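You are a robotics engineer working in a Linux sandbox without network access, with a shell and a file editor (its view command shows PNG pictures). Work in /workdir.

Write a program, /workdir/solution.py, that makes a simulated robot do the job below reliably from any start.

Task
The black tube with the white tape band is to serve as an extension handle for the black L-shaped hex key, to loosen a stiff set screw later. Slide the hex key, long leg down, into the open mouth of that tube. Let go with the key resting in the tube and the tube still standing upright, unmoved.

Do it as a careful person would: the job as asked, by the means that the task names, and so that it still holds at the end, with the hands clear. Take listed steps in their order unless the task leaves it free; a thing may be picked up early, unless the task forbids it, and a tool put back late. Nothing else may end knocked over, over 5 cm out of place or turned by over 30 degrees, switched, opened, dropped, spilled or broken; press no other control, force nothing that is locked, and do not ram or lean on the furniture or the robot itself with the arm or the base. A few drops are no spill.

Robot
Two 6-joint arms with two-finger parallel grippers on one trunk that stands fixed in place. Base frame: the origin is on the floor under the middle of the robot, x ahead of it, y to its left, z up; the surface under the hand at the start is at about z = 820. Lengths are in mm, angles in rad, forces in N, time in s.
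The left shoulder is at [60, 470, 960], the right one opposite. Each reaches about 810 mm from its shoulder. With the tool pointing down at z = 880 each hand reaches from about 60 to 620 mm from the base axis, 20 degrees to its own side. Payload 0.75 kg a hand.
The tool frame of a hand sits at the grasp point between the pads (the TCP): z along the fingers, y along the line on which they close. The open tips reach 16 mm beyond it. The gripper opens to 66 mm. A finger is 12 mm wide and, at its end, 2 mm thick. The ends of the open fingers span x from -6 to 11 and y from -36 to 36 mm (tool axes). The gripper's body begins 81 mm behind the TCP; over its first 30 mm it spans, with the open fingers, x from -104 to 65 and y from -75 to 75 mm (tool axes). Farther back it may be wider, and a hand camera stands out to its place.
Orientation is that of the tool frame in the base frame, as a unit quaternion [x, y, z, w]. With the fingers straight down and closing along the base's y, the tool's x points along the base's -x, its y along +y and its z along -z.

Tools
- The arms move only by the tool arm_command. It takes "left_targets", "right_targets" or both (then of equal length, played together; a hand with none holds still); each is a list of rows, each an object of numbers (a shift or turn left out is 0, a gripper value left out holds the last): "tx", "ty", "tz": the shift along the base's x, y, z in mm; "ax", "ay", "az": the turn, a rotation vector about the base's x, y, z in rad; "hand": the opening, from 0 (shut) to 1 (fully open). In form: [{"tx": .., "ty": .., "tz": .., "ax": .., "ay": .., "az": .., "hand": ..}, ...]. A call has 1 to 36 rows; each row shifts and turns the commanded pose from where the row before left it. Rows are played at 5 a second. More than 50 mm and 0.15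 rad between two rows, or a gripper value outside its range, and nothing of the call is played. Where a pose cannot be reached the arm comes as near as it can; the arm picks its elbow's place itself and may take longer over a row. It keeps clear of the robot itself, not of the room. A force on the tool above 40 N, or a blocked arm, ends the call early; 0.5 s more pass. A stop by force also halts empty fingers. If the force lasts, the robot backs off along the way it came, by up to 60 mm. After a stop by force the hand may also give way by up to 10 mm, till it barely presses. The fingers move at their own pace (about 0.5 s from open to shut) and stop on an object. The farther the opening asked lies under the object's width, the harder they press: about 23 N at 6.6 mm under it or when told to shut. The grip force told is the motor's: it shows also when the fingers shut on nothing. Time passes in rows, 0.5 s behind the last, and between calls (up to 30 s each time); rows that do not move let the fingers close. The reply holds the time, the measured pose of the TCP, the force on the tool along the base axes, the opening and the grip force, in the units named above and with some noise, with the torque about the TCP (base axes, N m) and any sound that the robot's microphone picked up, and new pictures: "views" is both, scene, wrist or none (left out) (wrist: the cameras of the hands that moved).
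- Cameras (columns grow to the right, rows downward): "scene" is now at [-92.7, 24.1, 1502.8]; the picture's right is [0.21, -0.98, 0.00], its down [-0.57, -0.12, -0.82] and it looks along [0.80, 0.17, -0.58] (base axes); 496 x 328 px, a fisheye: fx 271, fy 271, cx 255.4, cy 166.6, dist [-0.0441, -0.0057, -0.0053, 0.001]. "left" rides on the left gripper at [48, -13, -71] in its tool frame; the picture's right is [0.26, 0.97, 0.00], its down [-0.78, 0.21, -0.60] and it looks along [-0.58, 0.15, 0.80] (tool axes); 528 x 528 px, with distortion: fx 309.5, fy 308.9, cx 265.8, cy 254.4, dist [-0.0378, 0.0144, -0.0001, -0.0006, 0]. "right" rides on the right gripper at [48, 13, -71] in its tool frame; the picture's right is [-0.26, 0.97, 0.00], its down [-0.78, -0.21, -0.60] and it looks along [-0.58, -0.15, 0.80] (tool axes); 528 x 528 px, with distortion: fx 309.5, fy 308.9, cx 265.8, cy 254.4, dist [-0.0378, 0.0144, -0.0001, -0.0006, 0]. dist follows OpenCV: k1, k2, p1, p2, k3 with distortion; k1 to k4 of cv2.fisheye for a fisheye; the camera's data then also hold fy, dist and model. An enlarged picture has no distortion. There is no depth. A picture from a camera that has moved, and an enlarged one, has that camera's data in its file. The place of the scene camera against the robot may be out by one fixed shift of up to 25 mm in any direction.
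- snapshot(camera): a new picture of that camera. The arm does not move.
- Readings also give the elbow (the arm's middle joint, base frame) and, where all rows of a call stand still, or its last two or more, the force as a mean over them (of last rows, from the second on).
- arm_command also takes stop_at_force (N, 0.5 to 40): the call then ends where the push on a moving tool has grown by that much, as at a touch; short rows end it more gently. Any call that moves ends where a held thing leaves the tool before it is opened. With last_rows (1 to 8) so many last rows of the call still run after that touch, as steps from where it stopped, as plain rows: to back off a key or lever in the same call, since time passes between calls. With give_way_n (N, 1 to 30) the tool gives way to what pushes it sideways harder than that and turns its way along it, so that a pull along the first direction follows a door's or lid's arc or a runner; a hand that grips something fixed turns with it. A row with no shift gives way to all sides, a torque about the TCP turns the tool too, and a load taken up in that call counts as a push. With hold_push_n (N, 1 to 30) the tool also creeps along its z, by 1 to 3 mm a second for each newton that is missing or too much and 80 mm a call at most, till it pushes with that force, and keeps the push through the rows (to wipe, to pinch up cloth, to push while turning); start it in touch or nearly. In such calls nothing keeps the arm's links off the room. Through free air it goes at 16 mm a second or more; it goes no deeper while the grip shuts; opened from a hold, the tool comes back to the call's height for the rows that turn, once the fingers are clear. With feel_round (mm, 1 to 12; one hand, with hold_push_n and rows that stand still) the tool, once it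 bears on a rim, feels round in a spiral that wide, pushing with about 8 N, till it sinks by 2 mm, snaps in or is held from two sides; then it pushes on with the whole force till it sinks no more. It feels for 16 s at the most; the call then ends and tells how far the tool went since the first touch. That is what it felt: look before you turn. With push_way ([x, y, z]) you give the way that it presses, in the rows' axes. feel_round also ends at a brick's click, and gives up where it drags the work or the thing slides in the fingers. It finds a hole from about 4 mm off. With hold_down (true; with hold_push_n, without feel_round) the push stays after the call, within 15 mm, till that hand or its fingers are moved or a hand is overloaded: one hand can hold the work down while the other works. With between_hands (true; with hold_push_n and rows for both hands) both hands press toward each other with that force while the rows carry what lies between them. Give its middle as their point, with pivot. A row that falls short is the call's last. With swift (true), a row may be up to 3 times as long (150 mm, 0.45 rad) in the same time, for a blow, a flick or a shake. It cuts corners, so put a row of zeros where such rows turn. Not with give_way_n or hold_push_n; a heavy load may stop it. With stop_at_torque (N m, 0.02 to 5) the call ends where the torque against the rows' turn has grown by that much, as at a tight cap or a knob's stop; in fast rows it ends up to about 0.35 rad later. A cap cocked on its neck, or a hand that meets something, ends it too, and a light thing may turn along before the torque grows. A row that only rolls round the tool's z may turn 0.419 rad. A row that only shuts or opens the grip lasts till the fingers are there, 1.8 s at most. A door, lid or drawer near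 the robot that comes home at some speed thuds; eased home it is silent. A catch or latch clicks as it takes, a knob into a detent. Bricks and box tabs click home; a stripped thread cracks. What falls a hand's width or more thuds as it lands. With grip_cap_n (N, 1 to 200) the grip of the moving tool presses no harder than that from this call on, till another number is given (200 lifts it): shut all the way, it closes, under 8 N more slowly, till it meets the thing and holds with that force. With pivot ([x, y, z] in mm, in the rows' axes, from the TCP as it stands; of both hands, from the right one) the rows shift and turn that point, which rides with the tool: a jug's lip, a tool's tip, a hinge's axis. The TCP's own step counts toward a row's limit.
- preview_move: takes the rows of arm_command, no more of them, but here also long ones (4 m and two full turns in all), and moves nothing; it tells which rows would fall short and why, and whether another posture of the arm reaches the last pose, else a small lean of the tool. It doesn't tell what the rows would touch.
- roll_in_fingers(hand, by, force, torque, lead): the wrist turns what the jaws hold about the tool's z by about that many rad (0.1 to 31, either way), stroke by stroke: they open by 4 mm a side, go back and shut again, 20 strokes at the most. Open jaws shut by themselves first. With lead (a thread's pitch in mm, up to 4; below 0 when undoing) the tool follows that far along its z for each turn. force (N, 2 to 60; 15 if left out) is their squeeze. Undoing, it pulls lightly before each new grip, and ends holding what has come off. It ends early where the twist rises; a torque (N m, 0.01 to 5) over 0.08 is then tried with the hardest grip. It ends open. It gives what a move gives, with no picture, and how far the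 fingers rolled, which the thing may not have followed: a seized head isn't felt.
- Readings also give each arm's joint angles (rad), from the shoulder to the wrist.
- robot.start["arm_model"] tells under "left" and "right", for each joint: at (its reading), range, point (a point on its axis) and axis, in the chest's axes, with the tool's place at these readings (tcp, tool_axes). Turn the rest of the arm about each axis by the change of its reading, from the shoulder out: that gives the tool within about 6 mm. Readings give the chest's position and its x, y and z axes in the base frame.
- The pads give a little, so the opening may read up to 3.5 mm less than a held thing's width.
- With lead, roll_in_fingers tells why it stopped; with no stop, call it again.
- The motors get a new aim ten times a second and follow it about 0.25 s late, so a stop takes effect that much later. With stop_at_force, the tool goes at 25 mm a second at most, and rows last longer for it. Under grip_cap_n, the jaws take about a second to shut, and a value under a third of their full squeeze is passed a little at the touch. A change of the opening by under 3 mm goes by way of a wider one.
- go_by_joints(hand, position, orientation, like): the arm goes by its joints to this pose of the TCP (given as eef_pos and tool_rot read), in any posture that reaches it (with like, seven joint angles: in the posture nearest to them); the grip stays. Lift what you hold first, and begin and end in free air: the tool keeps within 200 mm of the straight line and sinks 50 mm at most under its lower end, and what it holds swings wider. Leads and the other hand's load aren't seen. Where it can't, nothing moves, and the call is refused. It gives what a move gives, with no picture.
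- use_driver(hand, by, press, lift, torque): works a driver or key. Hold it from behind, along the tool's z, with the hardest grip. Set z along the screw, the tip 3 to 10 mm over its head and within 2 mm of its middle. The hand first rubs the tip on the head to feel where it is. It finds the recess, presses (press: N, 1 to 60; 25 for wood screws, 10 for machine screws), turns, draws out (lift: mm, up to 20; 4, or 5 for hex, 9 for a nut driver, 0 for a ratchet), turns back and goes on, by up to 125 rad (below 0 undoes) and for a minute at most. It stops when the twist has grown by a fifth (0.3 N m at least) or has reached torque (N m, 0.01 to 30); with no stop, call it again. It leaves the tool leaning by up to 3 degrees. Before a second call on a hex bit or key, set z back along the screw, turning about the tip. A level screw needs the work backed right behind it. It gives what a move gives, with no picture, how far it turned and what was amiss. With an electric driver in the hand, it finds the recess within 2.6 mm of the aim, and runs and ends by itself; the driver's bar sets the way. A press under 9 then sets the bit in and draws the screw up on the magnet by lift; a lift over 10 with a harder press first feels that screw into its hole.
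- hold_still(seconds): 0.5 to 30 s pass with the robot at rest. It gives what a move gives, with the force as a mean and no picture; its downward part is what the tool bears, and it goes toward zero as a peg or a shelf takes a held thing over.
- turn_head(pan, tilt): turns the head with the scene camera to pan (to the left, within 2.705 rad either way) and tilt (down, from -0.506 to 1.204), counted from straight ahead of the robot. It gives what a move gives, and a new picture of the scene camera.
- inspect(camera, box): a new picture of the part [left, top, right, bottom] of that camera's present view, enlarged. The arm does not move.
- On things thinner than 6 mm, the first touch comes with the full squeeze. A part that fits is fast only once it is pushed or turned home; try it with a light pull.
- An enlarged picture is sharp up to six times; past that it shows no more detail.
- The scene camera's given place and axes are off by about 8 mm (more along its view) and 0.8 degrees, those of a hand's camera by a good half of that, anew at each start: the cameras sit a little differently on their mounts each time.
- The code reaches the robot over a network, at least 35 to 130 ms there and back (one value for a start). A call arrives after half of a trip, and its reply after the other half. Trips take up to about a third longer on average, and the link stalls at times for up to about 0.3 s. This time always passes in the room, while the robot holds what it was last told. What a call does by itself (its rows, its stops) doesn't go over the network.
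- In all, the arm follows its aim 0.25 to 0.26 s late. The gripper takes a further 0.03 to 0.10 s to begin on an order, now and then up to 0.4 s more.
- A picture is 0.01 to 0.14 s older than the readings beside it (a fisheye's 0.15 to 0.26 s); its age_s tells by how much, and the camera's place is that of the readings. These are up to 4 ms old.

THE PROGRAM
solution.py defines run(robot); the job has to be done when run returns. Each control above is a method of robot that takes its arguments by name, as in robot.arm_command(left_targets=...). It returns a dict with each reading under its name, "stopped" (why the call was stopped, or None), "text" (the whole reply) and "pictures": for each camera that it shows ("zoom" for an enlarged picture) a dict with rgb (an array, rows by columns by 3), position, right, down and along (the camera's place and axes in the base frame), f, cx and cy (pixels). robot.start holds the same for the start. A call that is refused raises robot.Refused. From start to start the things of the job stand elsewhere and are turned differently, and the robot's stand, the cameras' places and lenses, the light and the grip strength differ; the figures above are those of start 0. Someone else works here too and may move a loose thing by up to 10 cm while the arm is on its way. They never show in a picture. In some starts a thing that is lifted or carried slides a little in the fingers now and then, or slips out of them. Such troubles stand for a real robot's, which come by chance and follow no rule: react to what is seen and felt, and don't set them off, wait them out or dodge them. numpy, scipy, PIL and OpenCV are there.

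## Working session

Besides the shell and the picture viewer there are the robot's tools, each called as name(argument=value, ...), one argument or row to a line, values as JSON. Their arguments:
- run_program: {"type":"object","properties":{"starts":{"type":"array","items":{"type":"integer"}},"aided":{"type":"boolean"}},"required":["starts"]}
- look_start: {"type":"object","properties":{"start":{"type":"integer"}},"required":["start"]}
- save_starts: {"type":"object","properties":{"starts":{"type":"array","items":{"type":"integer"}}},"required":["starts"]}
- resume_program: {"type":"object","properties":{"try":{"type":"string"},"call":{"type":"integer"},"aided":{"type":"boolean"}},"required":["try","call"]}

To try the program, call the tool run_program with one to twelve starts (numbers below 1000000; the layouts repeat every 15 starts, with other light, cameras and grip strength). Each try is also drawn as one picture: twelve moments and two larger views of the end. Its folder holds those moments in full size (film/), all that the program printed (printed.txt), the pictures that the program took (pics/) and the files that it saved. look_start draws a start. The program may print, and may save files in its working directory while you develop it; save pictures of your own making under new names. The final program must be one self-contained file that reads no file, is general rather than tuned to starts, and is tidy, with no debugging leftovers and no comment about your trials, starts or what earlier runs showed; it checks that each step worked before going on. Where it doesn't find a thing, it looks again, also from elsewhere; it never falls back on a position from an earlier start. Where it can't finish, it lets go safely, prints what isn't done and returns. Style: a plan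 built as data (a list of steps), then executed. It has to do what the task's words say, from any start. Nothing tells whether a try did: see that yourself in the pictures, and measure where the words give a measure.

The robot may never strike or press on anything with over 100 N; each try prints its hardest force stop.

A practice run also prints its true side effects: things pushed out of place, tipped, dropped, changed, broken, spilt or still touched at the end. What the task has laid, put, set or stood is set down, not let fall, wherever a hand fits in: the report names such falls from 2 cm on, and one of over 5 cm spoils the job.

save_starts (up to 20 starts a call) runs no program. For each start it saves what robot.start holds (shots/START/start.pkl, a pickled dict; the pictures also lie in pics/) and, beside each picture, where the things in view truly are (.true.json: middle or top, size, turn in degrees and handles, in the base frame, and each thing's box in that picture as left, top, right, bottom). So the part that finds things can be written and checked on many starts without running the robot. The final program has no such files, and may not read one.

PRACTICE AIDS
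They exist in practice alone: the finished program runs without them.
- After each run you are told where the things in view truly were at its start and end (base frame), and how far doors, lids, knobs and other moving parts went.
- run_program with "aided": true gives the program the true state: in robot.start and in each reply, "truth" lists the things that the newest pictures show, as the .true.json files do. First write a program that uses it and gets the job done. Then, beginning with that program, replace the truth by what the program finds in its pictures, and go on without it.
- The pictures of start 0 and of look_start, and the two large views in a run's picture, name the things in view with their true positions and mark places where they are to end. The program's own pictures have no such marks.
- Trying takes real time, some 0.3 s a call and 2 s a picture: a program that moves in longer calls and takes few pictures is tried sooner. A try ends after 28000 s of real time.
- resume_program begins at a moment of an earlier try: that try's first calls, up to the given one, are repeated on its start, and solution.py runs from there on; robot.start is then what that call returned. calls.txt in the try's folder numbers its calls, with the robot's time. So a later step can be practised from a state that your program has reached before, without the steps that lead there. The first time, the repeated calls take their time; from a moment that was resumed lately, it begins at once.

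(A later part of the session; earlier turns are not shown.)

View /workdir/tmp/scenes.png

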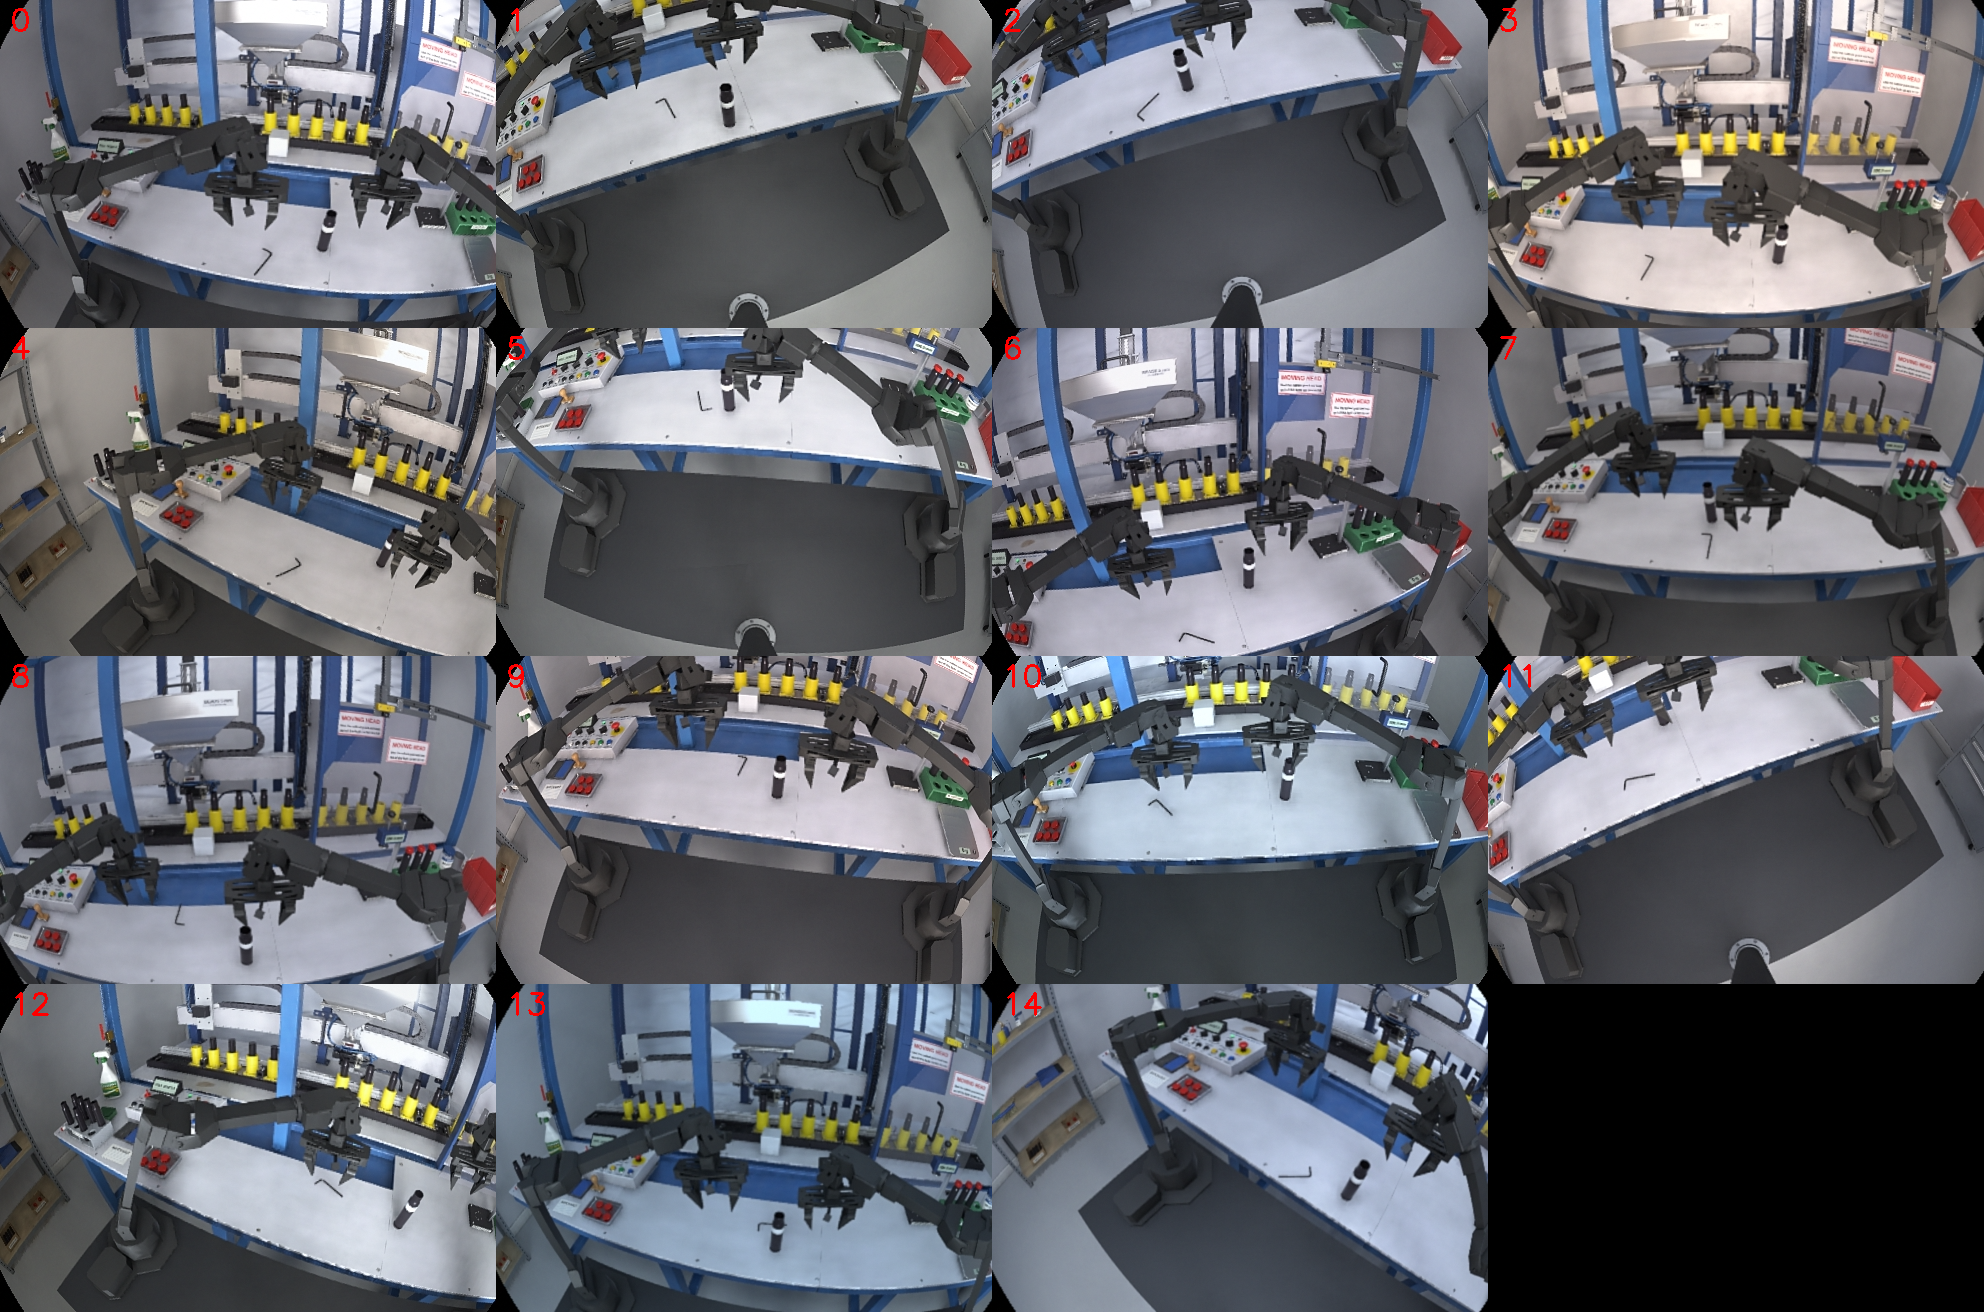

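View /workdir/tmp/left.png

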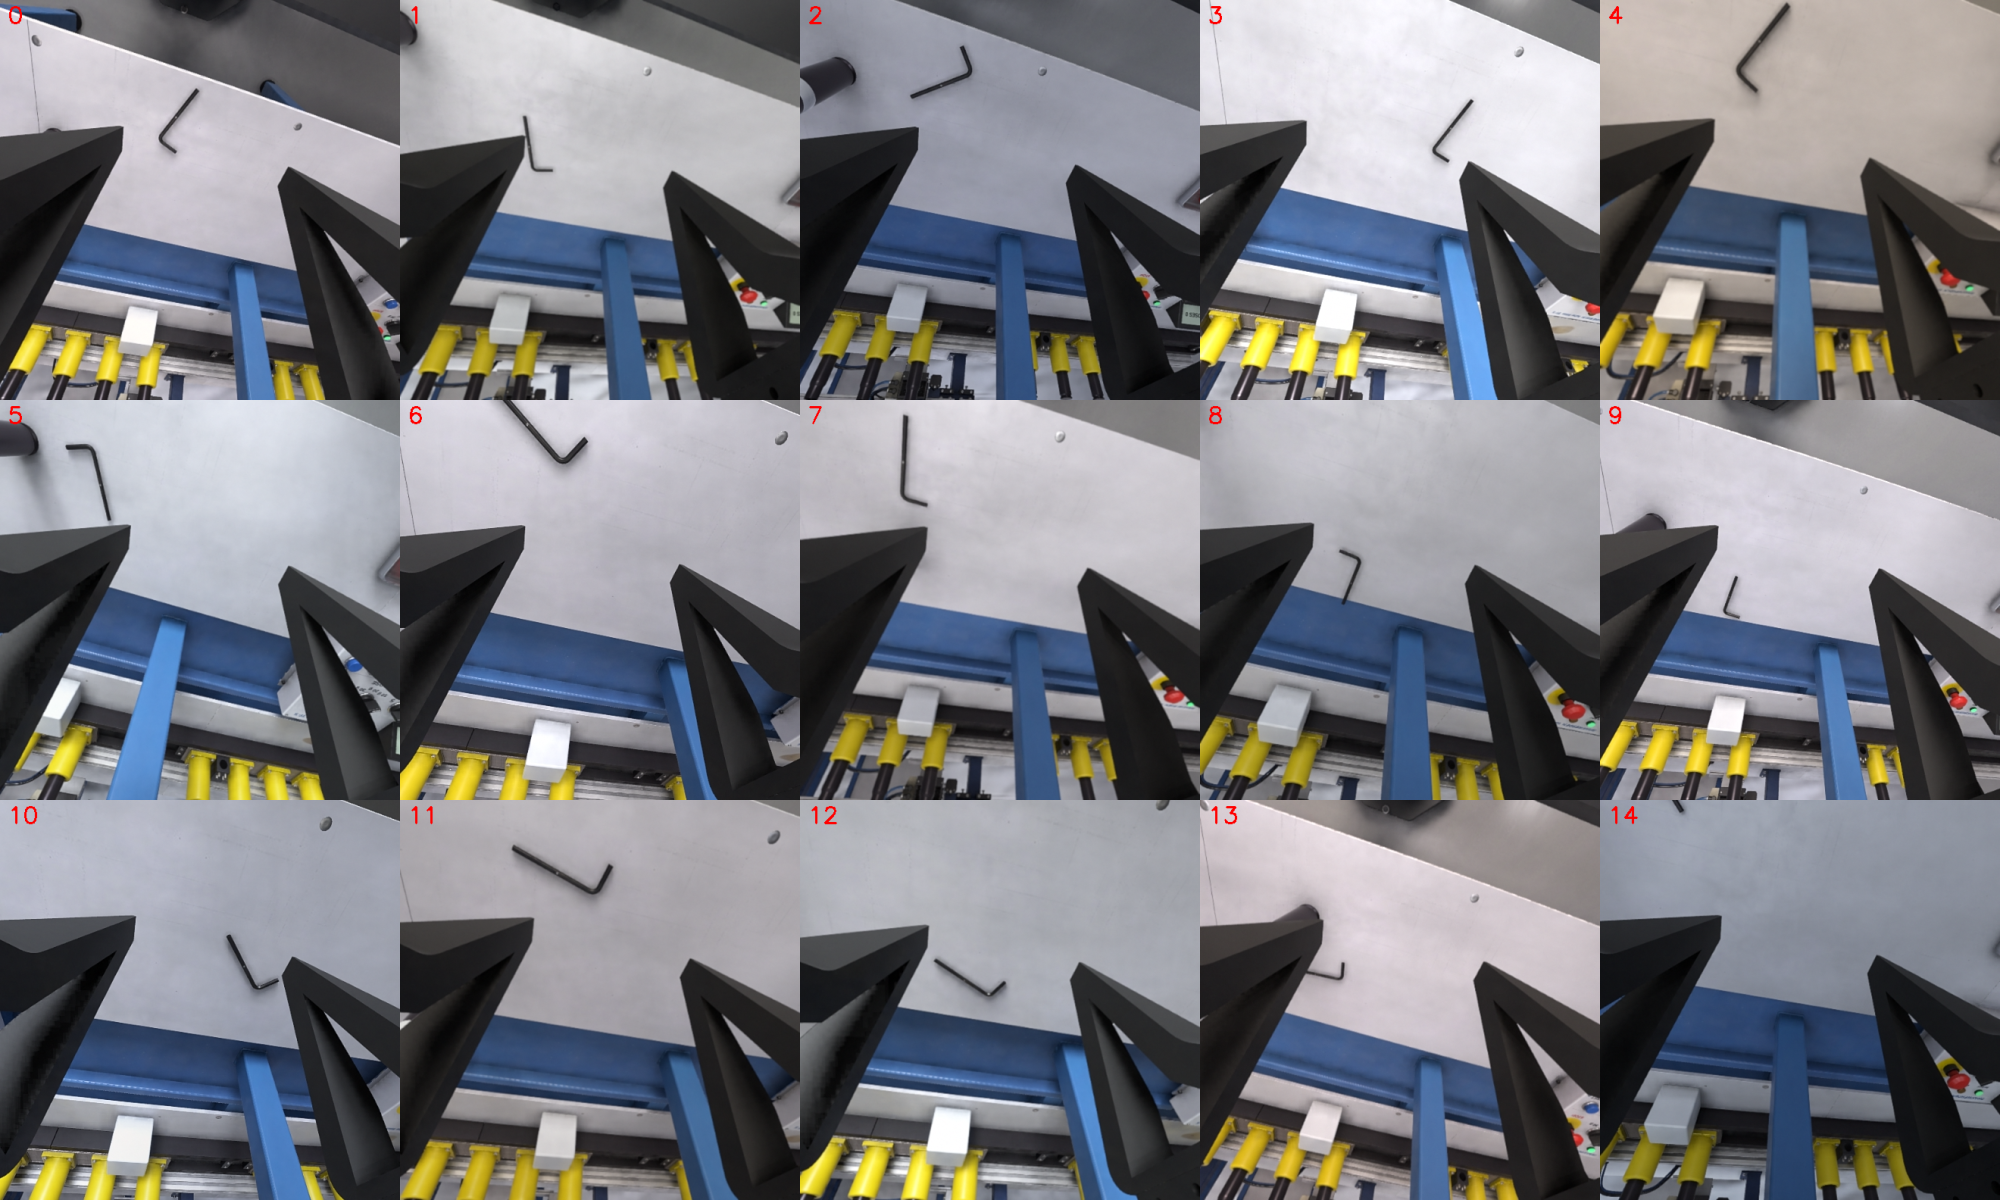

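View /workdir/tmp/right.png

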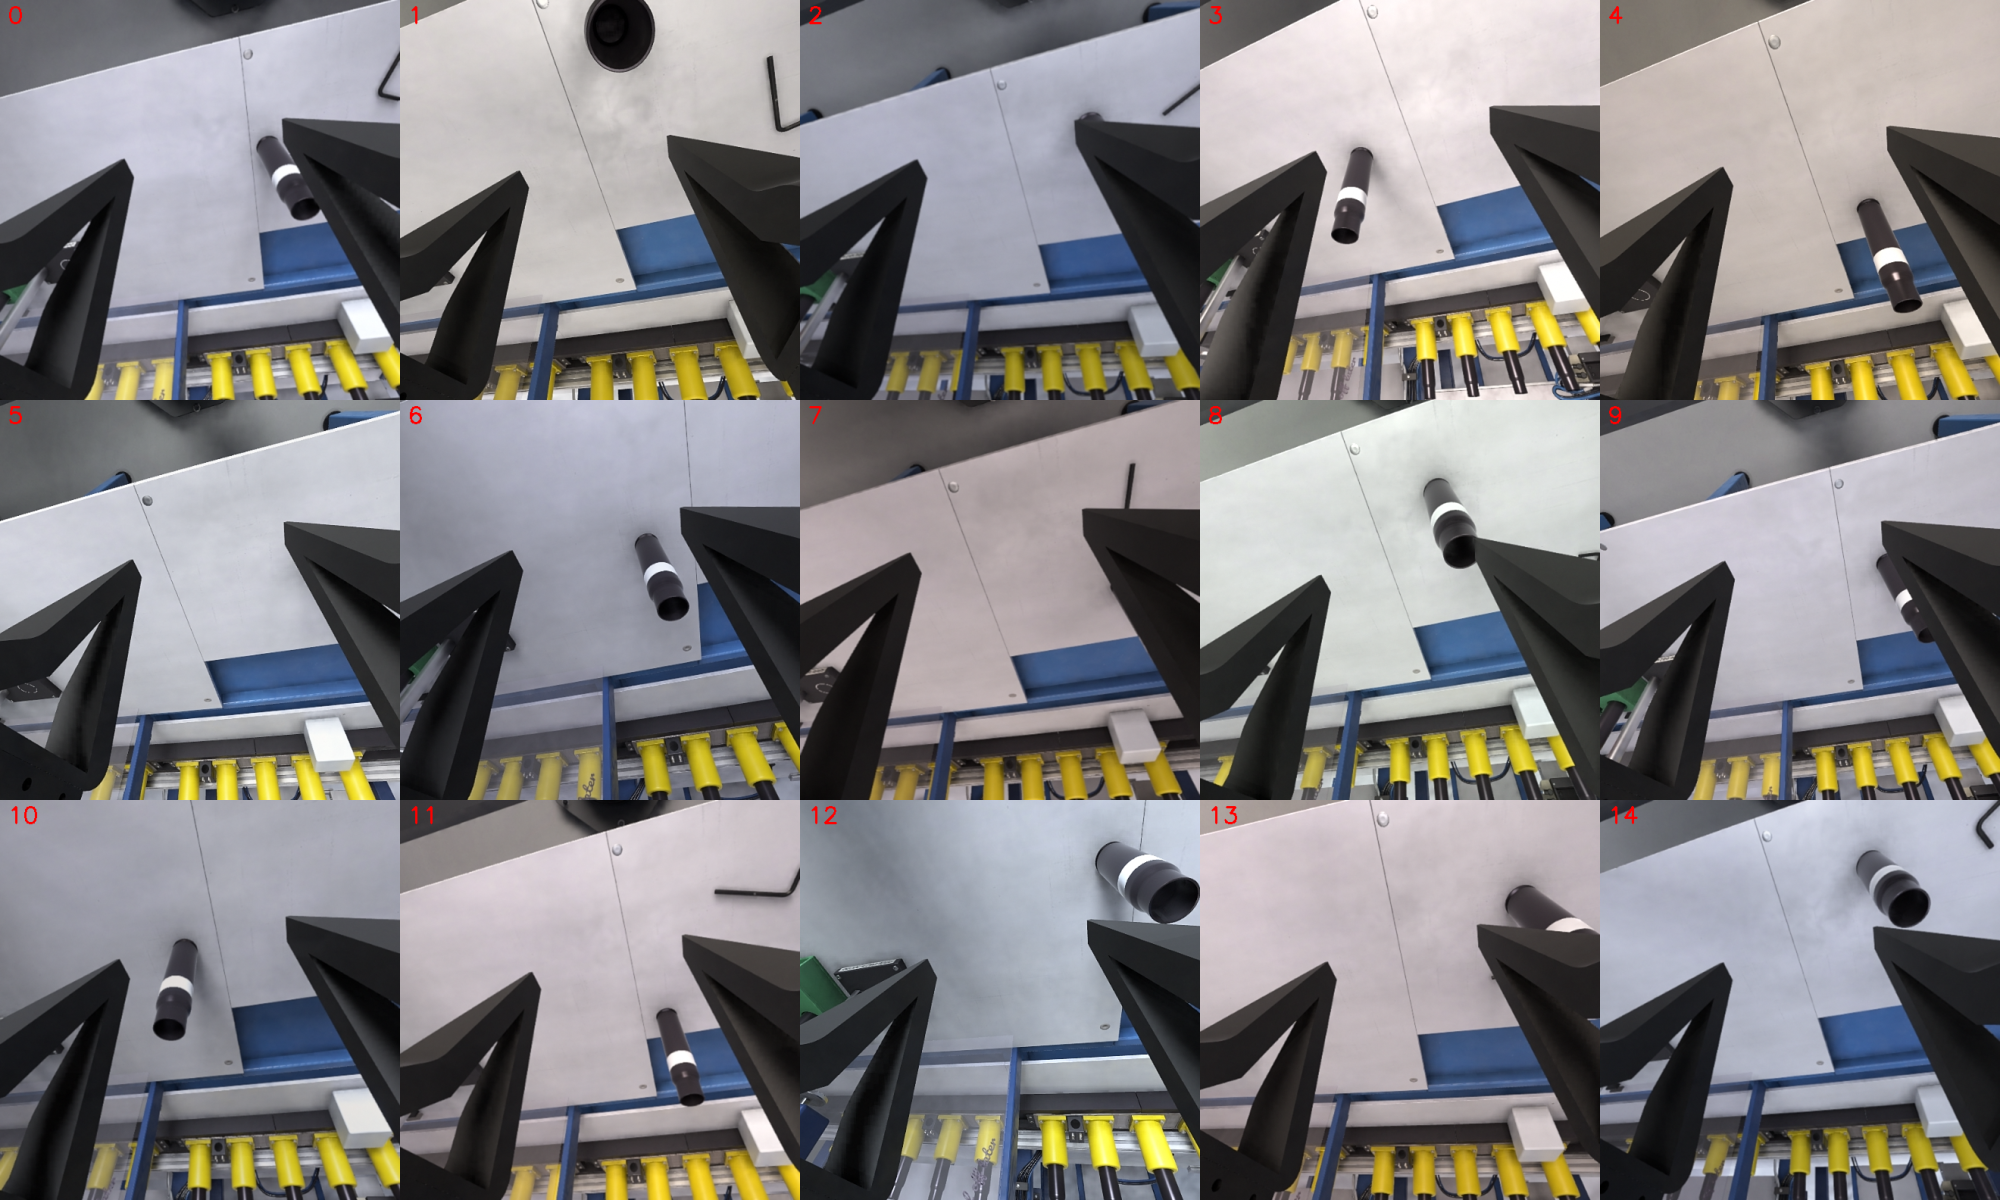

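```bash
cd /workdir; cat > cam.py <<'EOF'
import numpy as np, cv2
def project(p, P):
    P=np.atleast_2d(P)-p['position']
    R=np.array([p['right'],p['down'],p['along']])
    c=P@R.T
    x,y=c[:,0]/c[:,2],c[:,1]/c[:,2]
    d=p.get('dist')
    if d is not None and p.get('model')=='fisheye':
        r=np.hypot(x,y); th=np.arctan(r)
        td=th*(1+d[0]*th**2+d[1]*th**4+d[2]*th**6+d[3]*th**8)
        x,y=x*td/r,y*td/r
    elif d is not None:
        r2=x*x+y*y; k=1+d[0]*r2+d[1]*r2*r2+d[4]*r2**3
        x,y=x*k+2*d[2]*x*y+d[3]*(r2+2*x*x), y*k+d[2]*(r2+2*y*y)+2*d[3]*x*y
    return np.stack([p['f']*x+p['cx'],p.get('fy',p['f'])*y+p['cy']],1)
EOF
python3 -c "
import pickle,json,numpy as np,cv2
from cam import *
for s in range(20):
    d=pickle.load(open(f'shots/{s}/start.pkl','rb'))
    out=[]
    for c in ['scene','left','right']:
        t=json.load(open(f'shots/{s}/pics/000_{c}.true.json'))['things']
        k=t[0]
        if 'box' not in k: continue
        a=np.radians(k['yaw']); R=np.array([[np.cos(a),-np.sin(a),0],[np.sin(a),np.cos(a),0],[0,0,1]])
        pts=np.array([[-47.5,-18,0],[-47.5,-12.5,0],[41,-18,0],[47.5,-12,0],[47.5,18,0],[42,18,0],[45.5,-16,0]])@R.T+k['centre']
        uv=project(d['pictures'][c],pts)
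        b=np.r_[uv.min(0),uv.max(0)]
        out.append((c,(np.array(k['box'])-b).round(0).tolist()))
    print(s,out, d['pictures']['left']['f'],d['pictures']['left']['cx'],d['pictures']['left']['cy'])
"
python3 -c "
import pickle,cv2,numpy as np
a=pickle.load(open('shots/1/start.pkl','rb'))['pictures']['right']['rgb'][0:130,220:350]
b=pickle.load(open('shots/12/start.pkl','rb'))['pictures']['right']['rgb'][40:180,380:520]
c=pickle.load(open('shots/11/start.pkl','rb'))['pictures']['left']['rgb'][20:170,140:290]
m=np.hstack([cv2.resize((255*(x/255)**.6).astype('uint8'),(600,600),interpolation=cv2.INTER_CUBIC) for x in (a,b,c)])
cv2.imwrite('tmp/a.png',m[...,::-1])
"
```

```text
0 [('scene', [-3.0, -7.0, -2.0, -6.0]), ('left', [10.0, 2.0, 13.0, 1.0]), ('right', [-15.0, 69.0, -51.0, 21.0])] 309.5 265.8 254.4
1 [('scene', [-1.0, 3.0, -0.0, 3.0]), ('left', [-19.0, -8.0, -18.0, -6.0]), ('right', [-13.0, -1.0, -9.0, -4.0])] 309.5 265.8 254.4
2 [('scene', [-2.0, -2.0, -3.0, -1.0]), ('left', [-7.0, -17.0, -4.0, -17.0]), ('right', [14.0, 46.0, -21.0, -12.0])] 309.5 265.8 254.4
3 [('scene', [-9.0, -5.0, -3.0, -3.0]), ('left', [-5.0, 5.0, -4.0, 4.0])] 309.5 265.8 254.4
4 [('scene', [-1.0, 3.0, -1.0, 4.0]), ('left', [-12.0, -22.0, -14.0, -15.0])] 309.5 265.8 254.4
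5 [('scene', [1.0, -7.0, 2.0, -8.0]), ('left', [30.0, 12.0, 19.0, 8.0])] 309.5 265.8 254.4
6 [('scene', [4.0, -1.0, 7.0, 0.0]), ('left', [17.0, 26.0, 5.0, 6.0])] 309.5 265.8 254.4
7 [('scene', [6.0, -4.0, 6.0, -5.0]), ('left', [4.0, -18.0, 7.0, -12.0]), ('right', [-2.0, -20.0, -24.0, -65.0])] 309.5 265.8 254.4
8 [('scene', [-1.0, -5.0, -0.0, -3.0]), ('left', [1.0, 4.0, -1.0, 5.0]), ('right', [-8.0, -8.0, -9.0, -60.0])] 309.5 265.8 254.4
9 [('left', [-12.0, 1.0, -12.0, 4.0])] 309.5 265.8 254.4
10 [('scene', [-2.0, -0.0, -1.0, 0.0]), ('left', [0.0, -5.0, 0.0, -5.0])] 309.5 265.8 254.4
11 [('scene', [2.0, 1.0, 2.0, 3.0]), ('left', [5.0, -6.0, 7.0, -9.0]), ('right', [5.0, 18.0, 3.0, 17.0])] 309.5 265.8 254.4
12 [('scene', [0.0, -1.0, 1.0, 1.0]), ('left', [12.0, -1.0, 11.0, -4.0])] 309.5 265.8 254.4
13 [('left', [49.0, 7.0, 22.0, 6.0])] 309.5 265.8 254.4
14 [('scene', [-2.0, 1.0, -2.0, 1.0]), ('left', [-14.0, 96.0, -94.0, -0.0]), ('right', [17.0, 68.0, -62.0, -12.0])] 309.5 265.8 254.4
15 [('scene', [-4.0, -1.0, -4.0, 0.0]), ('left', [20.0, 8.0, 23.0, 0.0])] 309.5 265.8 254.4
16 [('scene', [3.0, -4.0, 4.0, -3.0]), ('left', [-20.0, -8.0, -18.0, -4.0]), ('right', [-14.0, -2.0, -11.0, -6.0])] 309.5 265.8 254.4
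17 [('scene', [-3.0, -4.0, -4.0, -4.0]), ('left', [-13.0, -18.0, -9.0, -17.0]), ('right', [24.0, 103.0, -52.0, -15.0])] 309.5 265.8 254.4
18 [('scene', [5.0, -2.0, 6.0, -1.0]), ('left', [-0.0, 5.0, 2.0, 4.0])] 309.5 265.8 254.4
19 [('scene', [1.0, -6.0, 1.0, -6.0]), ('left', [-17.0, 15.0, -36.0, -10.0])] 309.5 265.8 254.4
```

View /workdir/tmp/a.png

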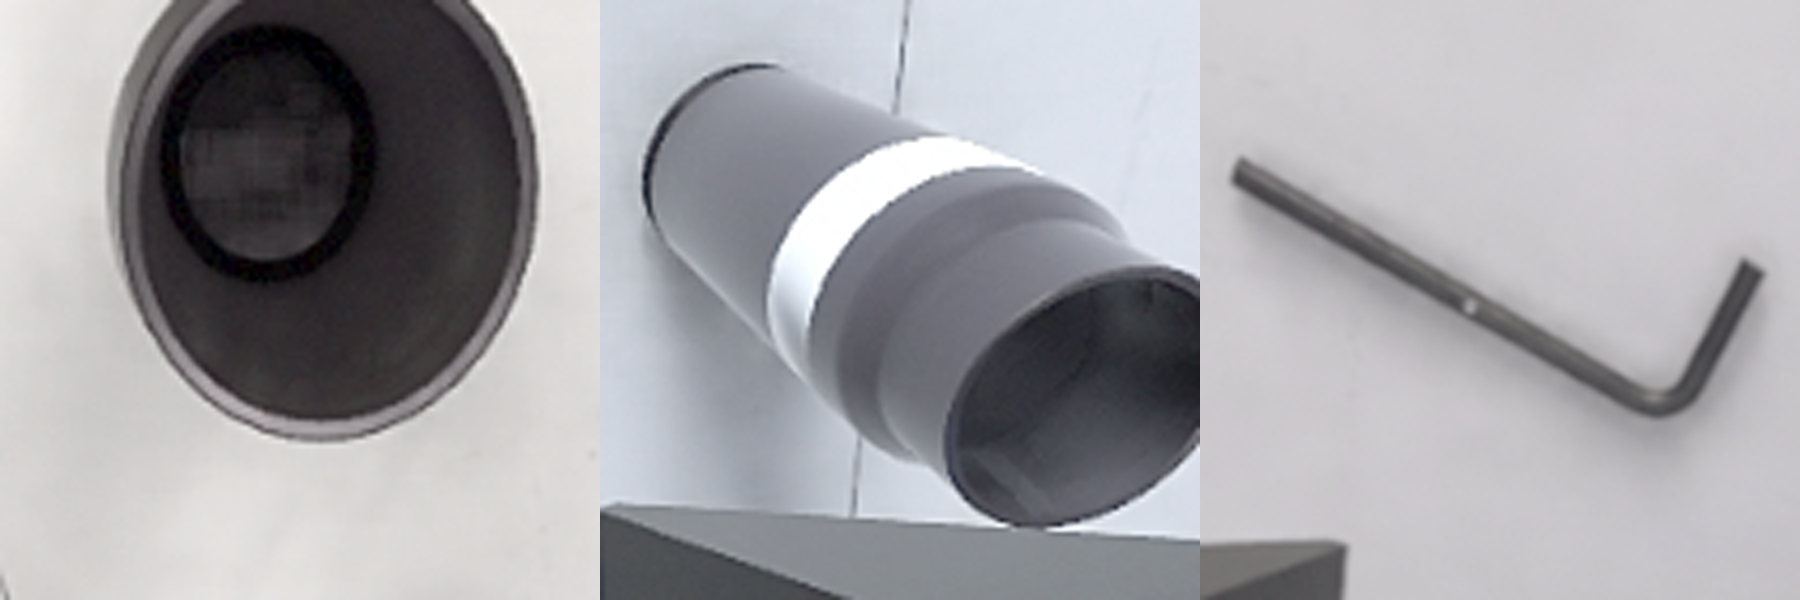

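```bash
cd /workdir; cat > lib0.py <<'EOF'
import pickle, time
import numpy as np, cv2
from scipy.spatial.transform import Rotation as Rot
np.set_printoptions(precision=2, suppress=True, linewidth=200)

def pose(r, h):
    return np.array(r[h+'_eef_pos']), Rot.from_quat(r[h+'_tool_rot']).as_matrix()

def rows_between(p0, R0, p1, R1, step=30., astep=0.12, hand=None):
    d = p1-p0
    w = Rot.from_matrix(R1@R0.T).as_rotvec()
    n = int(max(1, np.ceil(np.linalg.norm(d)/step), np.ceil(np.linalg.norm(w)/astep)))
    row = dict(zip(['tx','ty','tz','ax','ay','az'], map(float, np.r_[d, w]/n)))
    if hand is not None: row['hand'] = hand
    return [dict(row) for _ in range(n)]

def down(yaw):
    return Rot.from_euler('z', yaw).as_matrix() @ np.diag([-1., 1, -1])

LOG = []
def keep(name, r):
    LOG.append((name, {k: v for k, v in r.items()}))
    return r
def dump():
    pickle.dump(LOG, open('log.pkl', 'wb'))
def show(tag, r, h):
    p, R = pose(r, h)
    print(tag, 't', r['time_s'], p, Rot.from_matrix(R@down(0).T).as_rotvec(degrees=True), 'F', r[h+'_force'], 'w', r[h+'_width'], r[h+'_grasp_force'], r['stopped'], r[h+'_joint angles'])
def project(p, P):
    P=np.atleast_2d(P)-p['position']
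    R=np.array([p['right'],p['down'],p['along']])
    c=P@R.T
    x,y=c[:,0]/c[:,2],c[:,1]/c[:,2]
    d=p.get('dist')
    if d is not None and p.get('model')=='fisheye':
        r=np.hypot(x,y); th=np.arctan(r)
        td=th*(1+d[0]*th**2+d[1]*th**4+d[2]*th**6+d[3]*th**8)
        x,y=x*td/r,y*td/r
    elif d is not None:
        r2=x*x+y*y; k=1+d[0]*r2+d[1]*r2*r2+d[4]*r2**3
        x,y=x*k+2*d[2]*x*y+d[3]*(r2+2*x*x), y*k+d[2]*(r2+2*y*y)+2*d[3]*x*y
    return np.stack([p['f']*x+p['cx'],p.get('fy',p['f'])*y+p['cy']],1)
EOF
cat > e1.py <<'EOF'
def run(robot):
    r = robot.start
    print(r['truth'])
    print(dir(robot))
    r = keep('z', robot.inspect(camera='scene', box=[295, 195, 360, 260]))
    print(r.keys(), r['text'])
    print({k: v for k, v in r['pictures']['zoom'].items() if k != 'rgb'}, r['pictures']['zoom']['rgb'].shape)
    r = keep('z2', robot.inspect(camera='left', box=[180, 100, 300, 220]))
    print({k: v for k, v in r['pictures']['zoom'].items() if k != 'rgb'}, r['pictures']['zoom']['rgb'].shape)
    r = keep('z3', robot.inspect(camera='right', box=[320, 170, 450, 300]))
    r = keep('z4', robot.inspect(camera='scene', box=[195, 150, 300, 240]))
    for i in range(3):
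        r = robot.arm_command(left_targets=[{}]); show('zero', r, 'left')
    print(r['text'])
    for d in [dict(tx=20), dict(tx=20), dict(tx=-20), dict(tx=-20), dict(tx=2), dict(tx=2), dict(tx=2), dict(tx=2), dict(tx=2),dict(tz=-20), dict(tz=-20), dict(tz=20), dict(tz=20), dict(tz=2), dict(tz=2), dict(tz=2), dict(tz=2), dict(tz=2), dict(ty=20), dict(ty=-20), dict(ty=2), dict(ty=2), dict(ty=2), dict(ty=2), dict(ty=2), {}, {}]:
        r = robot.arm_command(left_targets=[d]); show(str(d), r, 'left')
    r = keep('shut', robot.arm_command(left_targets=[dict(hand=0)], views='wrist')); show('shut', r, 'left')
    r = keep('z5', robot.inspect(camera='scene', box=[195, 150, 300, 240]))
    r = keep('part', robot.arm_command(left_targets=[dict(hand=0.3)], views='wrist')); show('part', r, 'left')
    r = robot.preview_move(left_targets=[dict(tx=500)])
    print(r)
    dump()
EOF
cat lib0.py e1.py > solution.py
```

```text
(no output)
```

run_program(
  starts=[0],
  aided=true,
)

```text
start 0: the program ran to its end; ended at 26 s after 38 calls; force stops 0; side effects: none; picture: runs/002_start0/film.png
truly, at the start (base frame, mm): hex key middle [345.0, 95.0, 822.0], turned -23.0 degrees; short tube top [427.0, -85.0, 831.0], turned 129.0 degrees; white-taped tube middle [427.0, -85.0, 896.0], turned 129.0 degrees; gauge plunger middle [600.0, -500.0, 1096.0], slid to -0.0 (shut 0.0, open 45.0)
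truly, at the end (base frame, mm): hex key middle [345.0, 95.0, 822.0], turned -23.0 degrees; short tube top [427.0, -85.0, 831.0], turned 129.0 degrees; white-taped tube middle [427.0, -85.0, 896.0], turned 129.0 degrees; gauge plunger middle [600.0, -500.0, 1096.0], slid to -0.0 (shut 0.0, open 45.0)
truly, parts that move: gauge plunger slides from 0 (shut) to 45 (open) mm: -0 at the start, -0 to -0 on the way, -0 at the end
[ 280.1  125.1 1082.9] [1.6 0.8 0. ] F [9.4, -16.1, 8.2] w 66.0 0.0 None [1.004, 0.201, 0.0, 1.236, -0.002, 1.737, 1.004]
{'ty': -20} t 18.0 [ 278.7  111.5 1092.4] [0.34 0.   0.  ] F [-7.3, 14.5, -10.2] w 66.0 0.0 None [1.025, 0.227, 0.0, 1.166, -0.002, 1.754, 1.023]
{'ty': 2} t 18.7 [ 278.7  110.9 1092.5] [0.34 0.   0.  ] F [-2.1, 3.8, -1.6] w 66.0 0.1 None [1.025, 0.229, 0.0, 1.162, -0.002, 1.756, 1.025]
{'ty': 2} t 19.5 [ 278.7  111.5 1092. ] [0.46 0.   0.  ] F [4.0, -7.1, 5.8] w 66.0 0.1 None [1.025, 0.229, 0.0, 1.164, -0.002, 1.756, 1.023]
{'ty': 2} t 20.3 [ 279.1  112.6 1089.7] [0.69 0.34 0.  ] F [6.5, -10.0, 6.7] w 66.0 0.2 None [1.023, 0.229, 0.0, 1.171, -0.002, 1.756, 1.021]
{'ty': 2} t 21.0 [ 278.4  114.3 1086.5] [1.26 0.57 0.  ] F [8.2, -14.3, 8.6] w 66.0 0.1 None [1.021, 0.229, 0.0, 1.183, -0.002, 1.754, 1.021]
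{'ty': 2} t 21.8 [ 279.1  115.9 1083.7] [1.6  0.8  0.11] F [9.9, -18.2, 9.6] w 66.0 0.0 None [1.018, 0.229, 0.0, 1.192, -0.002, 1.752, 1.018]
{} t 22.6 [ 279.1  116.  1083.6] [1.6  0.8  0.11] F [9.1, -17.0, 8.3] w 66.0 0.0 None [1.018, 0.229, 0.0, 1.194, -0.002, 1.751, 1.018]
{} t 23.3 [ 279.1  116.1 1083.6] [1.6  0.8  0.11] F [9.2, -15.8, 7.5] w 66.0 0.0 None [1.018, 0.229, 0.0, 1.194, -0.002, 1.751, 1.018]
shut t 24.5 [ 280.2  116.4 1083.6] [1.38 0.69 0.23] F [5.8, -8.3, 1.8] w 0.0 18.4 None [1.014, 0.227, 0.0, 1.196, -0.002, 1.747, 1.016]
part t 25.5 [ 279.9  116.2 1083.8] [1.38 0.8  0.23] F [3.3, -8.1, 0.1] w 19.9 0.1 None [1.014, 0.227, 0.0, 1.196, 0.0, 1.747, 1.016]
{'stopped': None, 'text': 'left hand would fall short: row 1 (row 1: joint 5 at its end (1 is at the shoulder); short by 356.0 mm and 0.0 rad; no clear posture reaches the last pose from here)', 'left hand would fall short': 'row 1 (row 1: joint 5 at its end (1 is at the shoulder); short by 356.0 mm and 0.0 rad; no clear posture reaches the last pose from here)', 'truth': [{'name': 'hex key', 'centre': [345.0, 95.0, 822.0], 'size': [95.0, 36.0, 5.0], 'yaw': -23.0, 'tilt': 0, 'foot_top_z': [820.0, 825.0], 'handles': [[330.0, 85.0, 822.0]]}, {'name': 'short tube', 'top': [427.0, -85.0, 831.0], 'size': [22.0, 22.0], 'yaw': 129.0}, {'name': 'white-taped tube', 'centre': [427.0, -85.0, 896.0], 'size': [35.0, 35.0, 152.0], 'yaw': 129.0, 'tilt': 0, 'foot_top_z': [820.0, 972.0]}, {'name': 'gauge plunger', 'centre': [600.0, -500.0, 1096.0], 'handles': [[600.0, -500.0, 1156.0]], 'moves': 'slides', 'axis': [0.0, 0.0, -1.0], 'now': -0.0, 'shut_open': [0.0, 45.0]}], 'pictures': {}}
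```

```bash
cd /workdir; ls -R runs/002_start0; cat runs/002_start0/printed.txt; head -20 runs/002_start0/calls.txt
```

```text
runs/002_start0:
calls.txt
film
film.png
log.pkl
pics
printed.txt
solution.py

runs/002_start0/film:
00_0s.png
01_0s.png
02_6s.png
03_6s.png
04_11s.png
05_11s.png
06_16s.png
07_16s.png
08_22s.png
09_22s.png
10_26s.png
11_26s.png

runs/002_start0/pics:
000_left.json
000_left.png
000_right.json
000_right.png
000_scene.json
000_scene.png
001_zoom.json
001_zoom.png
002_zoom.json
002_zoom.png
003_zoom.json
003_zoom.png
004_zoom.json
004_zoom.png
039_left.json
039_left.png
040_zoom.json
040_zoom.png
041_left.json
041_left.png
[{'name': 'hex key', 'centre': [345.0, 95.0, 822.0], 'size': [95.0, 36.0, 5.0], 'yaw': -23.0, 'tilt': 0, 'foot_top_z': [820.0, 825.0], 'handles': [[330.0, 85.0, 822.0]]}, {'name': 'short tube', 'top': [427.0, -85.0, 831.0], 'size': [22.0, 22.0], 'yaw': 129.0}, {'name': 'white-taped tube', 'centre': [427.0, -85.0, 896.0], 'size': [35.0, 35.0, 152.0], 'yaw': 129.0, 'tilt': 0, 'foot_top_z': [820.0, 972.0]}, {'name': 'gauge plunger', 'centre': [600.0, -500.0, 1096.0], 'handles': [[600.0, -500.0, 1156.0]], 'moves': 'slides', 'axis': [0.0, 0.0, -1.0], 'now': -0.0, 'shut_open': [0.0, 45.0]}]
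['Refused', '__class__', '__delattr__', '__dict__', '__dir__', '__doc__', '__eq__', '__firstlineno__', '__format__', '__ge__', '__getattr__', '__getattribute__', '__getstate__', '__gt__', '__hash__', '__init__', '__init_subclass__', '__le__', '__lt__', '__module__', '__ne__', '__new__', '__reduce__', '__reduce_ex__', '__repr__', '__setattr__', '__sizeof__', '__static_attributes__', '__str__', '__subclasshook__', '__weakref__', '_answer', '_n', 'start']
dict_keys(['stopped', 'text', '6.46 times; it has an f, cx and cy of its own', 'truth', 'pictures']) 6.46 times; it has an f, cx and cy of its own
{'position': array([ -92.7,   24.1, 1502.8]), 'right': array([ 0.21, -0.98,  0.  ]), 'down': array([-0.57, -0.12, -0.82]), 'along': array([ 0.8 ,  0.17, -0.58]), 'f': 1751.2, 'cx': -258.9, 'cy': -182.2, 'age_s': 0.223} (496, 496, 3)
{'position': array([ 222.5,   95.6, 1150.6]), 'right': array([-0.26,  0.97,  0.01]), 'down': array([0.78, 0.2 , 0.6 ]), 'along': array([ 0.57,  0.16, -0.8 ]), 'f': 1341.0, 'cx': 376.8, 'cy': 677.3, 'age_s': 0.028} (528, 528, 3)
zero t 1.1 [ 269.   109.6 1080.1] [0.57 0.23 0.  ] F [0.5, 0.0, -1.1] w 66.0 0.0 None [1.045, 0.213, 0.0, 1.227, -0.002, 1.712, 1.045]
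zero t 1.9 [ 269.   109.6 1080.1] [0.57 0.23 0.  ] F [0.4, 1.4, -0.3] w 66.0 0.1 None [1.045, 0.213, 0.0, 1.227, -0.002, 1.712, 1.045]
zero t 2.7 [ 268.9  109.6 1080.1] [0.57 0.23 0.  ] F [0.1, -0.6, -1.2] w 66.0 0.0 None [1.045, 0.213, 0.0, 1.227, -0.002, 1.712, 1.045]
time_s: 2.7
left_eef_pos: [268.9, 109.6, 1080.1]
left_tool_rot: [0.0, 1.0, 0.005, -0.002]
left_force: [0.1, -0.6, -1.2]
left_mean force: [-0.28, 0.71, -0.55]
left_moment: [-0.13, 0.04, -0.02]
left_width: 66.0
left_grasp_force: 0.0
left_joint angles: [1.045, 0.213, 0.0, 1.227, -0.002, 1.712, 1.045]
left_elbow: [121.4, 366.0, 1239.0]
right_eef_pos: [314.6, -163.9, 1072.8]
right_tool_rot: [-0.001, 1.0, -0.005, -0.001]
right_force: [-1.5, -2.9, -1.5]
right_mean force: [-1.13, -2.04, -1.11]
right_moment: [0.04, 0.1, 0.05]
right_width: 65.8
right_grasp_force: 0.1
right_joint angles: [0.88, 0.141, 0.0, 1.349, -0.003, 1.66, 0.876]
right_elbow: [124.1, -392.0, 1251.5]
left joints allow a turn about the tool's z of: [4.014, -1.92]
chest position: [-0.0, 0.1, 959.9]
chest axes: [[1.0, 0.0, 0.0], [0.0, 1.0, 0.0], [0.0, 0.0, 1.0]]
head pan, tilt: [0.208, 0.616]
{'tx': 20} t 3.4 [ 285.6  110.7 1082.7] [0.34 0.   0.  ] F [-9.4, 14.2, -10.4] w 66.0 0.1 None [1.011, 0.237, 0.0, 1.182, -0.002, 1.726, 1.011]
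{'tx': 20} t 4.2 [ 305.8  110.  1082.3] [0.23 0.   0.  ] F [-9.8, 15.4, -10.3] w 66.0 0.0 None [0.972, 0.283, 0.0, 1.121, -0.002, 1.744, 0.97]
{'tx': -20} t 5.0 [ 291.4  106.7 1071.3] [1.72 0.92 0.  ] F [11.7, -18.3, 8.3] w 66.0 0.1 None [1.005, 0.279, 0.0, 1.162, -0.002, 1.733, 1.004]
{'tx': -20} t 5.7 [ 272.2  107.9 1072.9] [1.72 0.8  0.  ] F [10.1, -15.9, 8.1] w 66.0 0.1 None [1.042, 0.236, 0.0, 1.218, -0.002, 1.719, 1.04]
{'tx': 2} t 6.5 [ 271.7  108.  1072.5] [1.72 0.8  0.  ] F [3.1, -5.1, -0.8] w 66.0 0.1 None [1.042, 0.236, 0.0, 1.22, -0.002, 1.719, 1.042]
{'tx': 2} t 7.3 [ 272.7  108.7 1072.8] [1.6 0.8 0. ] F [-0.7, -0.7, -5.2] w 66.0 0.0 None [1.04, 0.236, 0.0, 1.22, -0.002, 1.719, 1.038]
{'tx': 2} t 8.0 [ 274.3  109.2 1073.2] [1.6 0.8 0. ] F [-3.7, 5.1, -7.0] w 66.0 0.1 None [1.037, 0.236, 0.0, 1.218, -0.002, 1.719, 1.035]
{'tx': 2} t 8.8 [ 276.1  108.7 1075.9] [1.26 0.46 0.  ] F [-5.5, 7.3, -8.8] w 66.0 0.0 None [1.033, 0.236, 0.0, 1.21, -0.002, 1.719, 1.031]
{'tx': 2} t 9.6 [ 277.4  109.4 1076. ] [1.15 0.46 0.  ] F [-5.6, 7.1, -9.3] w 66.0 0.0 None [1.03, 0.236, 0.0, 1.21, -0.002, 1.719, 1.028]
{'tz': -20} t 10.3 [ 278.5  108.1 1059.3] [1.15 0.46 0.  ] F [6.7, -11.7, 6.3] w 66.0 0.0 None [1.028, 0.234, 0.0, 1.265, -0.002, 1.662, 1.028]
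{'tz': -20} t 11.1 [ 278.6  109.  1036.4] [1.38 0.69 0.  ] F [9.3, -14.8, 5.8] w 66.0 0.0 None [1.028, 0.234, 0.0, 1.344, -0.002, 1.592, 1.026]
{'tz': 20} t 11.9 [ 278.6  109.7 1051. ] [1.49 0.69 0.  ] F [-3.0, 3.2, -7.5] w 66.0 0.0 None [1.026, 0.234, 0.0, 1.295, -0.002, 1.642, 1.026]
{'tz': 20} t 12.6 [ 278.7  110.1 1074.3] [1.26 0.46 0.  ] F [-4.6, 5.1, -9.0] w 66.0 0.1 None [1.026, 0.234, 0.0, 1.216, -0.002, 1.712, 1.025]
{'tz': 2} t 13.4 [ 278.8  110.2 1078.3] [1.03 0.46 0.  ] F [-5.4, 7.4, -8.8] w 66.0 0.1 None [1.026, 0.234, 0.0, 1.203, -0.002, 1.724, 1.025]
{'tz': 2} t 14.2 [ 278.7  110.1 1081.3] [0.92 0.34 0.  ] F [-6.2, 9.5, -10.6] w 66.0 0.2 None [1.026, 0.234, 0.0, 1.192, -0.002, 1.731, 1.025]
{'tz': 2} t 14.9 [ 279.1  109.7 1084.4] [0.69 0.23 0.  ] F [-6.9, 11.5, -9.6] w 66.0 0.0 None [1.026, 0.234, 0.0, 1.182, -0.002, 1.738, 1.025]
{'tz': 2} t 15.7 [ 279.   109.7 1087.1] [0.57 0.23 0.  ] F [-6.5, 11.8, -10.2] w 66.0 0.0 None [1.026, 0.234, 0.0, 1.173, -0.002, 1.745, 1.025]
{'tz': 2} t 16.4 [ 278.9  110.1 1090.6] [0.46 0.11 0.  ] F [-8.0, 13.4, -9.7] w 66.0 0.0 None [1.026, 0.234, 0.0, 1.161, -0.002, 1.756, 1.025]
{'ty': 20} t 17.2 [ 280.1  125.1 1082.9] [1.6 0.8 0. ] F [9.4, -16.1, 8.2] w 66.0 0.0 None [1.004, 0.201, 0.0, 1.236, -0.002, 1.737, 1.004]
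{'ty': -20} t 18.0 [ 278.7  111.5 1092.4] [0.34 0.   0.  ] F [-7.3, 14.5, -10.2] w 66.0 0.0 None [1.025, 0.227, 0.0, 1.166, -0.002, 1.754, 1.023]
{'ty': 2} t 18.7 [ 278.7  110.9 1092.5] [0.34 0.   0.  ] F [-2.1, 3.8, -1.6] w 66.0 0.1 None [1.025, 0.229, 0.0, 1.162, -0.002, 1.756, 1.025]
{'ty': 2} t 19.5 [ 278.7  111.5 1092. ] [0.46 0.   0.  ] F [4.0, -7.1, 5.8] w 66.0 0.1 None [1.025, 0.229, 0.0, 1.164, -0.002, 1.756, 1.023]
{'ty': 2} t 20.3 [ 279.1  112.6 1089.7] [0.69 0.34 0.  ] F [6.5, -10.0, 6.7] w 66.0 0.2 None [1.023, 0.229, 0.0, 1.171, -0.002, 1.756, 1.021]
{'ty': 2} t 21.0 [ 278.4  114.3 1086.5] [1.26 0.57 0.  ] F [8.2, -14.3, 8.6] w 66.0 0.1 None [1.021, 0.229, 0.0, 1.183, -0.002, 1.754, 1.021]
{'ty': 2} t 21.8 [ 279.1  115.9 1083.7] [1.6  0.8  0.11] F [9.9, -18.2, 9.6] w 66.0 0.0 None [1.018, 0.229, 0.0, 1.192, -0.002, 1.752, 1.018]
{} t 22.6 [ 279.1  116.  1083.6] [1.6  0.8  0.11] F [9.1, -17.0, 8.3] w 66.0 0.0 None [1.018, 0.229, 0.0, 1.194, -0.002, 1.751, 1.018]
{} t 23.3 [ 279.1  116.1 1083.6] [1.6  0.8  0.11] F [9.2, -15.8, 7.5] w 66.0 0.0 None [1.018, 0.229, 0.0, 1.194, -0.002, 1.751, 1.018]
shut t 24.5 [ 280.2  116.4 1083.6] [1.38 0.69 0.23] F [5.8, -8.3, 1.8] w 0.0 18.4 None [1.014, 0.227, 0.0, 1.196, -0.002, 1.747, 1.016]
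part t 25.5 [ 279.9  116.2 1083.8] [1.38 0.8  0.23] F [3.3, -8.1, 0.1] w 19.9 0.1 None [1.014, 0.227, 0.0, 1.196, 0.0, 1.747, 1.016]
{'stopped': None, 'text': 'left hand would fall short: row 1 (row 1: joint 5 at its end (1 is at the shoulder); short by 356.0 mm and 0.0 rad; no clear posture reaches the last pose from here)', 'left hand would fall short': 'row 1 (row 1: joint 5 at its end (1 is at the shoulder); short by 356.0 mm and 0.0 rad; no clear posture reaches the last pose from here)', 'truth': [{'name': 'hex key', 'centre': [345.0, 95.0, 822.0], 'size': [95.0, 36.0, 5.0], 'yaw': -23.0, 'tilt': 0, 'foot_top_z': [820.0, 825.0], 'handles': [[330.0, 85.0, 822.0]]}, {'name': 'short tube', 'top': [427.0, -85.0, 831.0], 'size': [22.0, 22.0], 'yaw': 129.0}, {'name': 'white-taped tube', 'centre': [427.0, -85.0, 896.0], 'size': [35.0, 35.0, 152.0], 'yaw': 129.0, 'tilt': 0, 'foot_top_z': [820.0, 972.0]}, {'name': 'gauge plunger', 'centre': [600.0, -500.0, 1096.0], 'handles': [[600.0, -500.0, 1156.0]], 'moves': 'slides', 'axis': [0.0, 0.0, -1.0], 'now': -0.0, 'shut_open': [0.0, 45.0]}], 'pictures': {}}
1 0.1 s inspect
2 0.2 s inspect
3 0.2 s inspect
4 0.3 s inspect
5 1.1 s arm_command
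6 1.9 s arm_command
7 2.7 s arm_command
8 3.4 s arm_command
9 4.2 s arm_command
10 5.0 s arm_command
11 5.7 s arm_command
12 6.5 s arm_command
13 7.3 s arm_command
14 8.0 s arm_command
15 8.8 s arm_command
16 9.6 s arm_command
17 10.3 s arm_command
18 11.1 s arm_command
19 11.9 s arm_command
20 12.6 s arm_command
```

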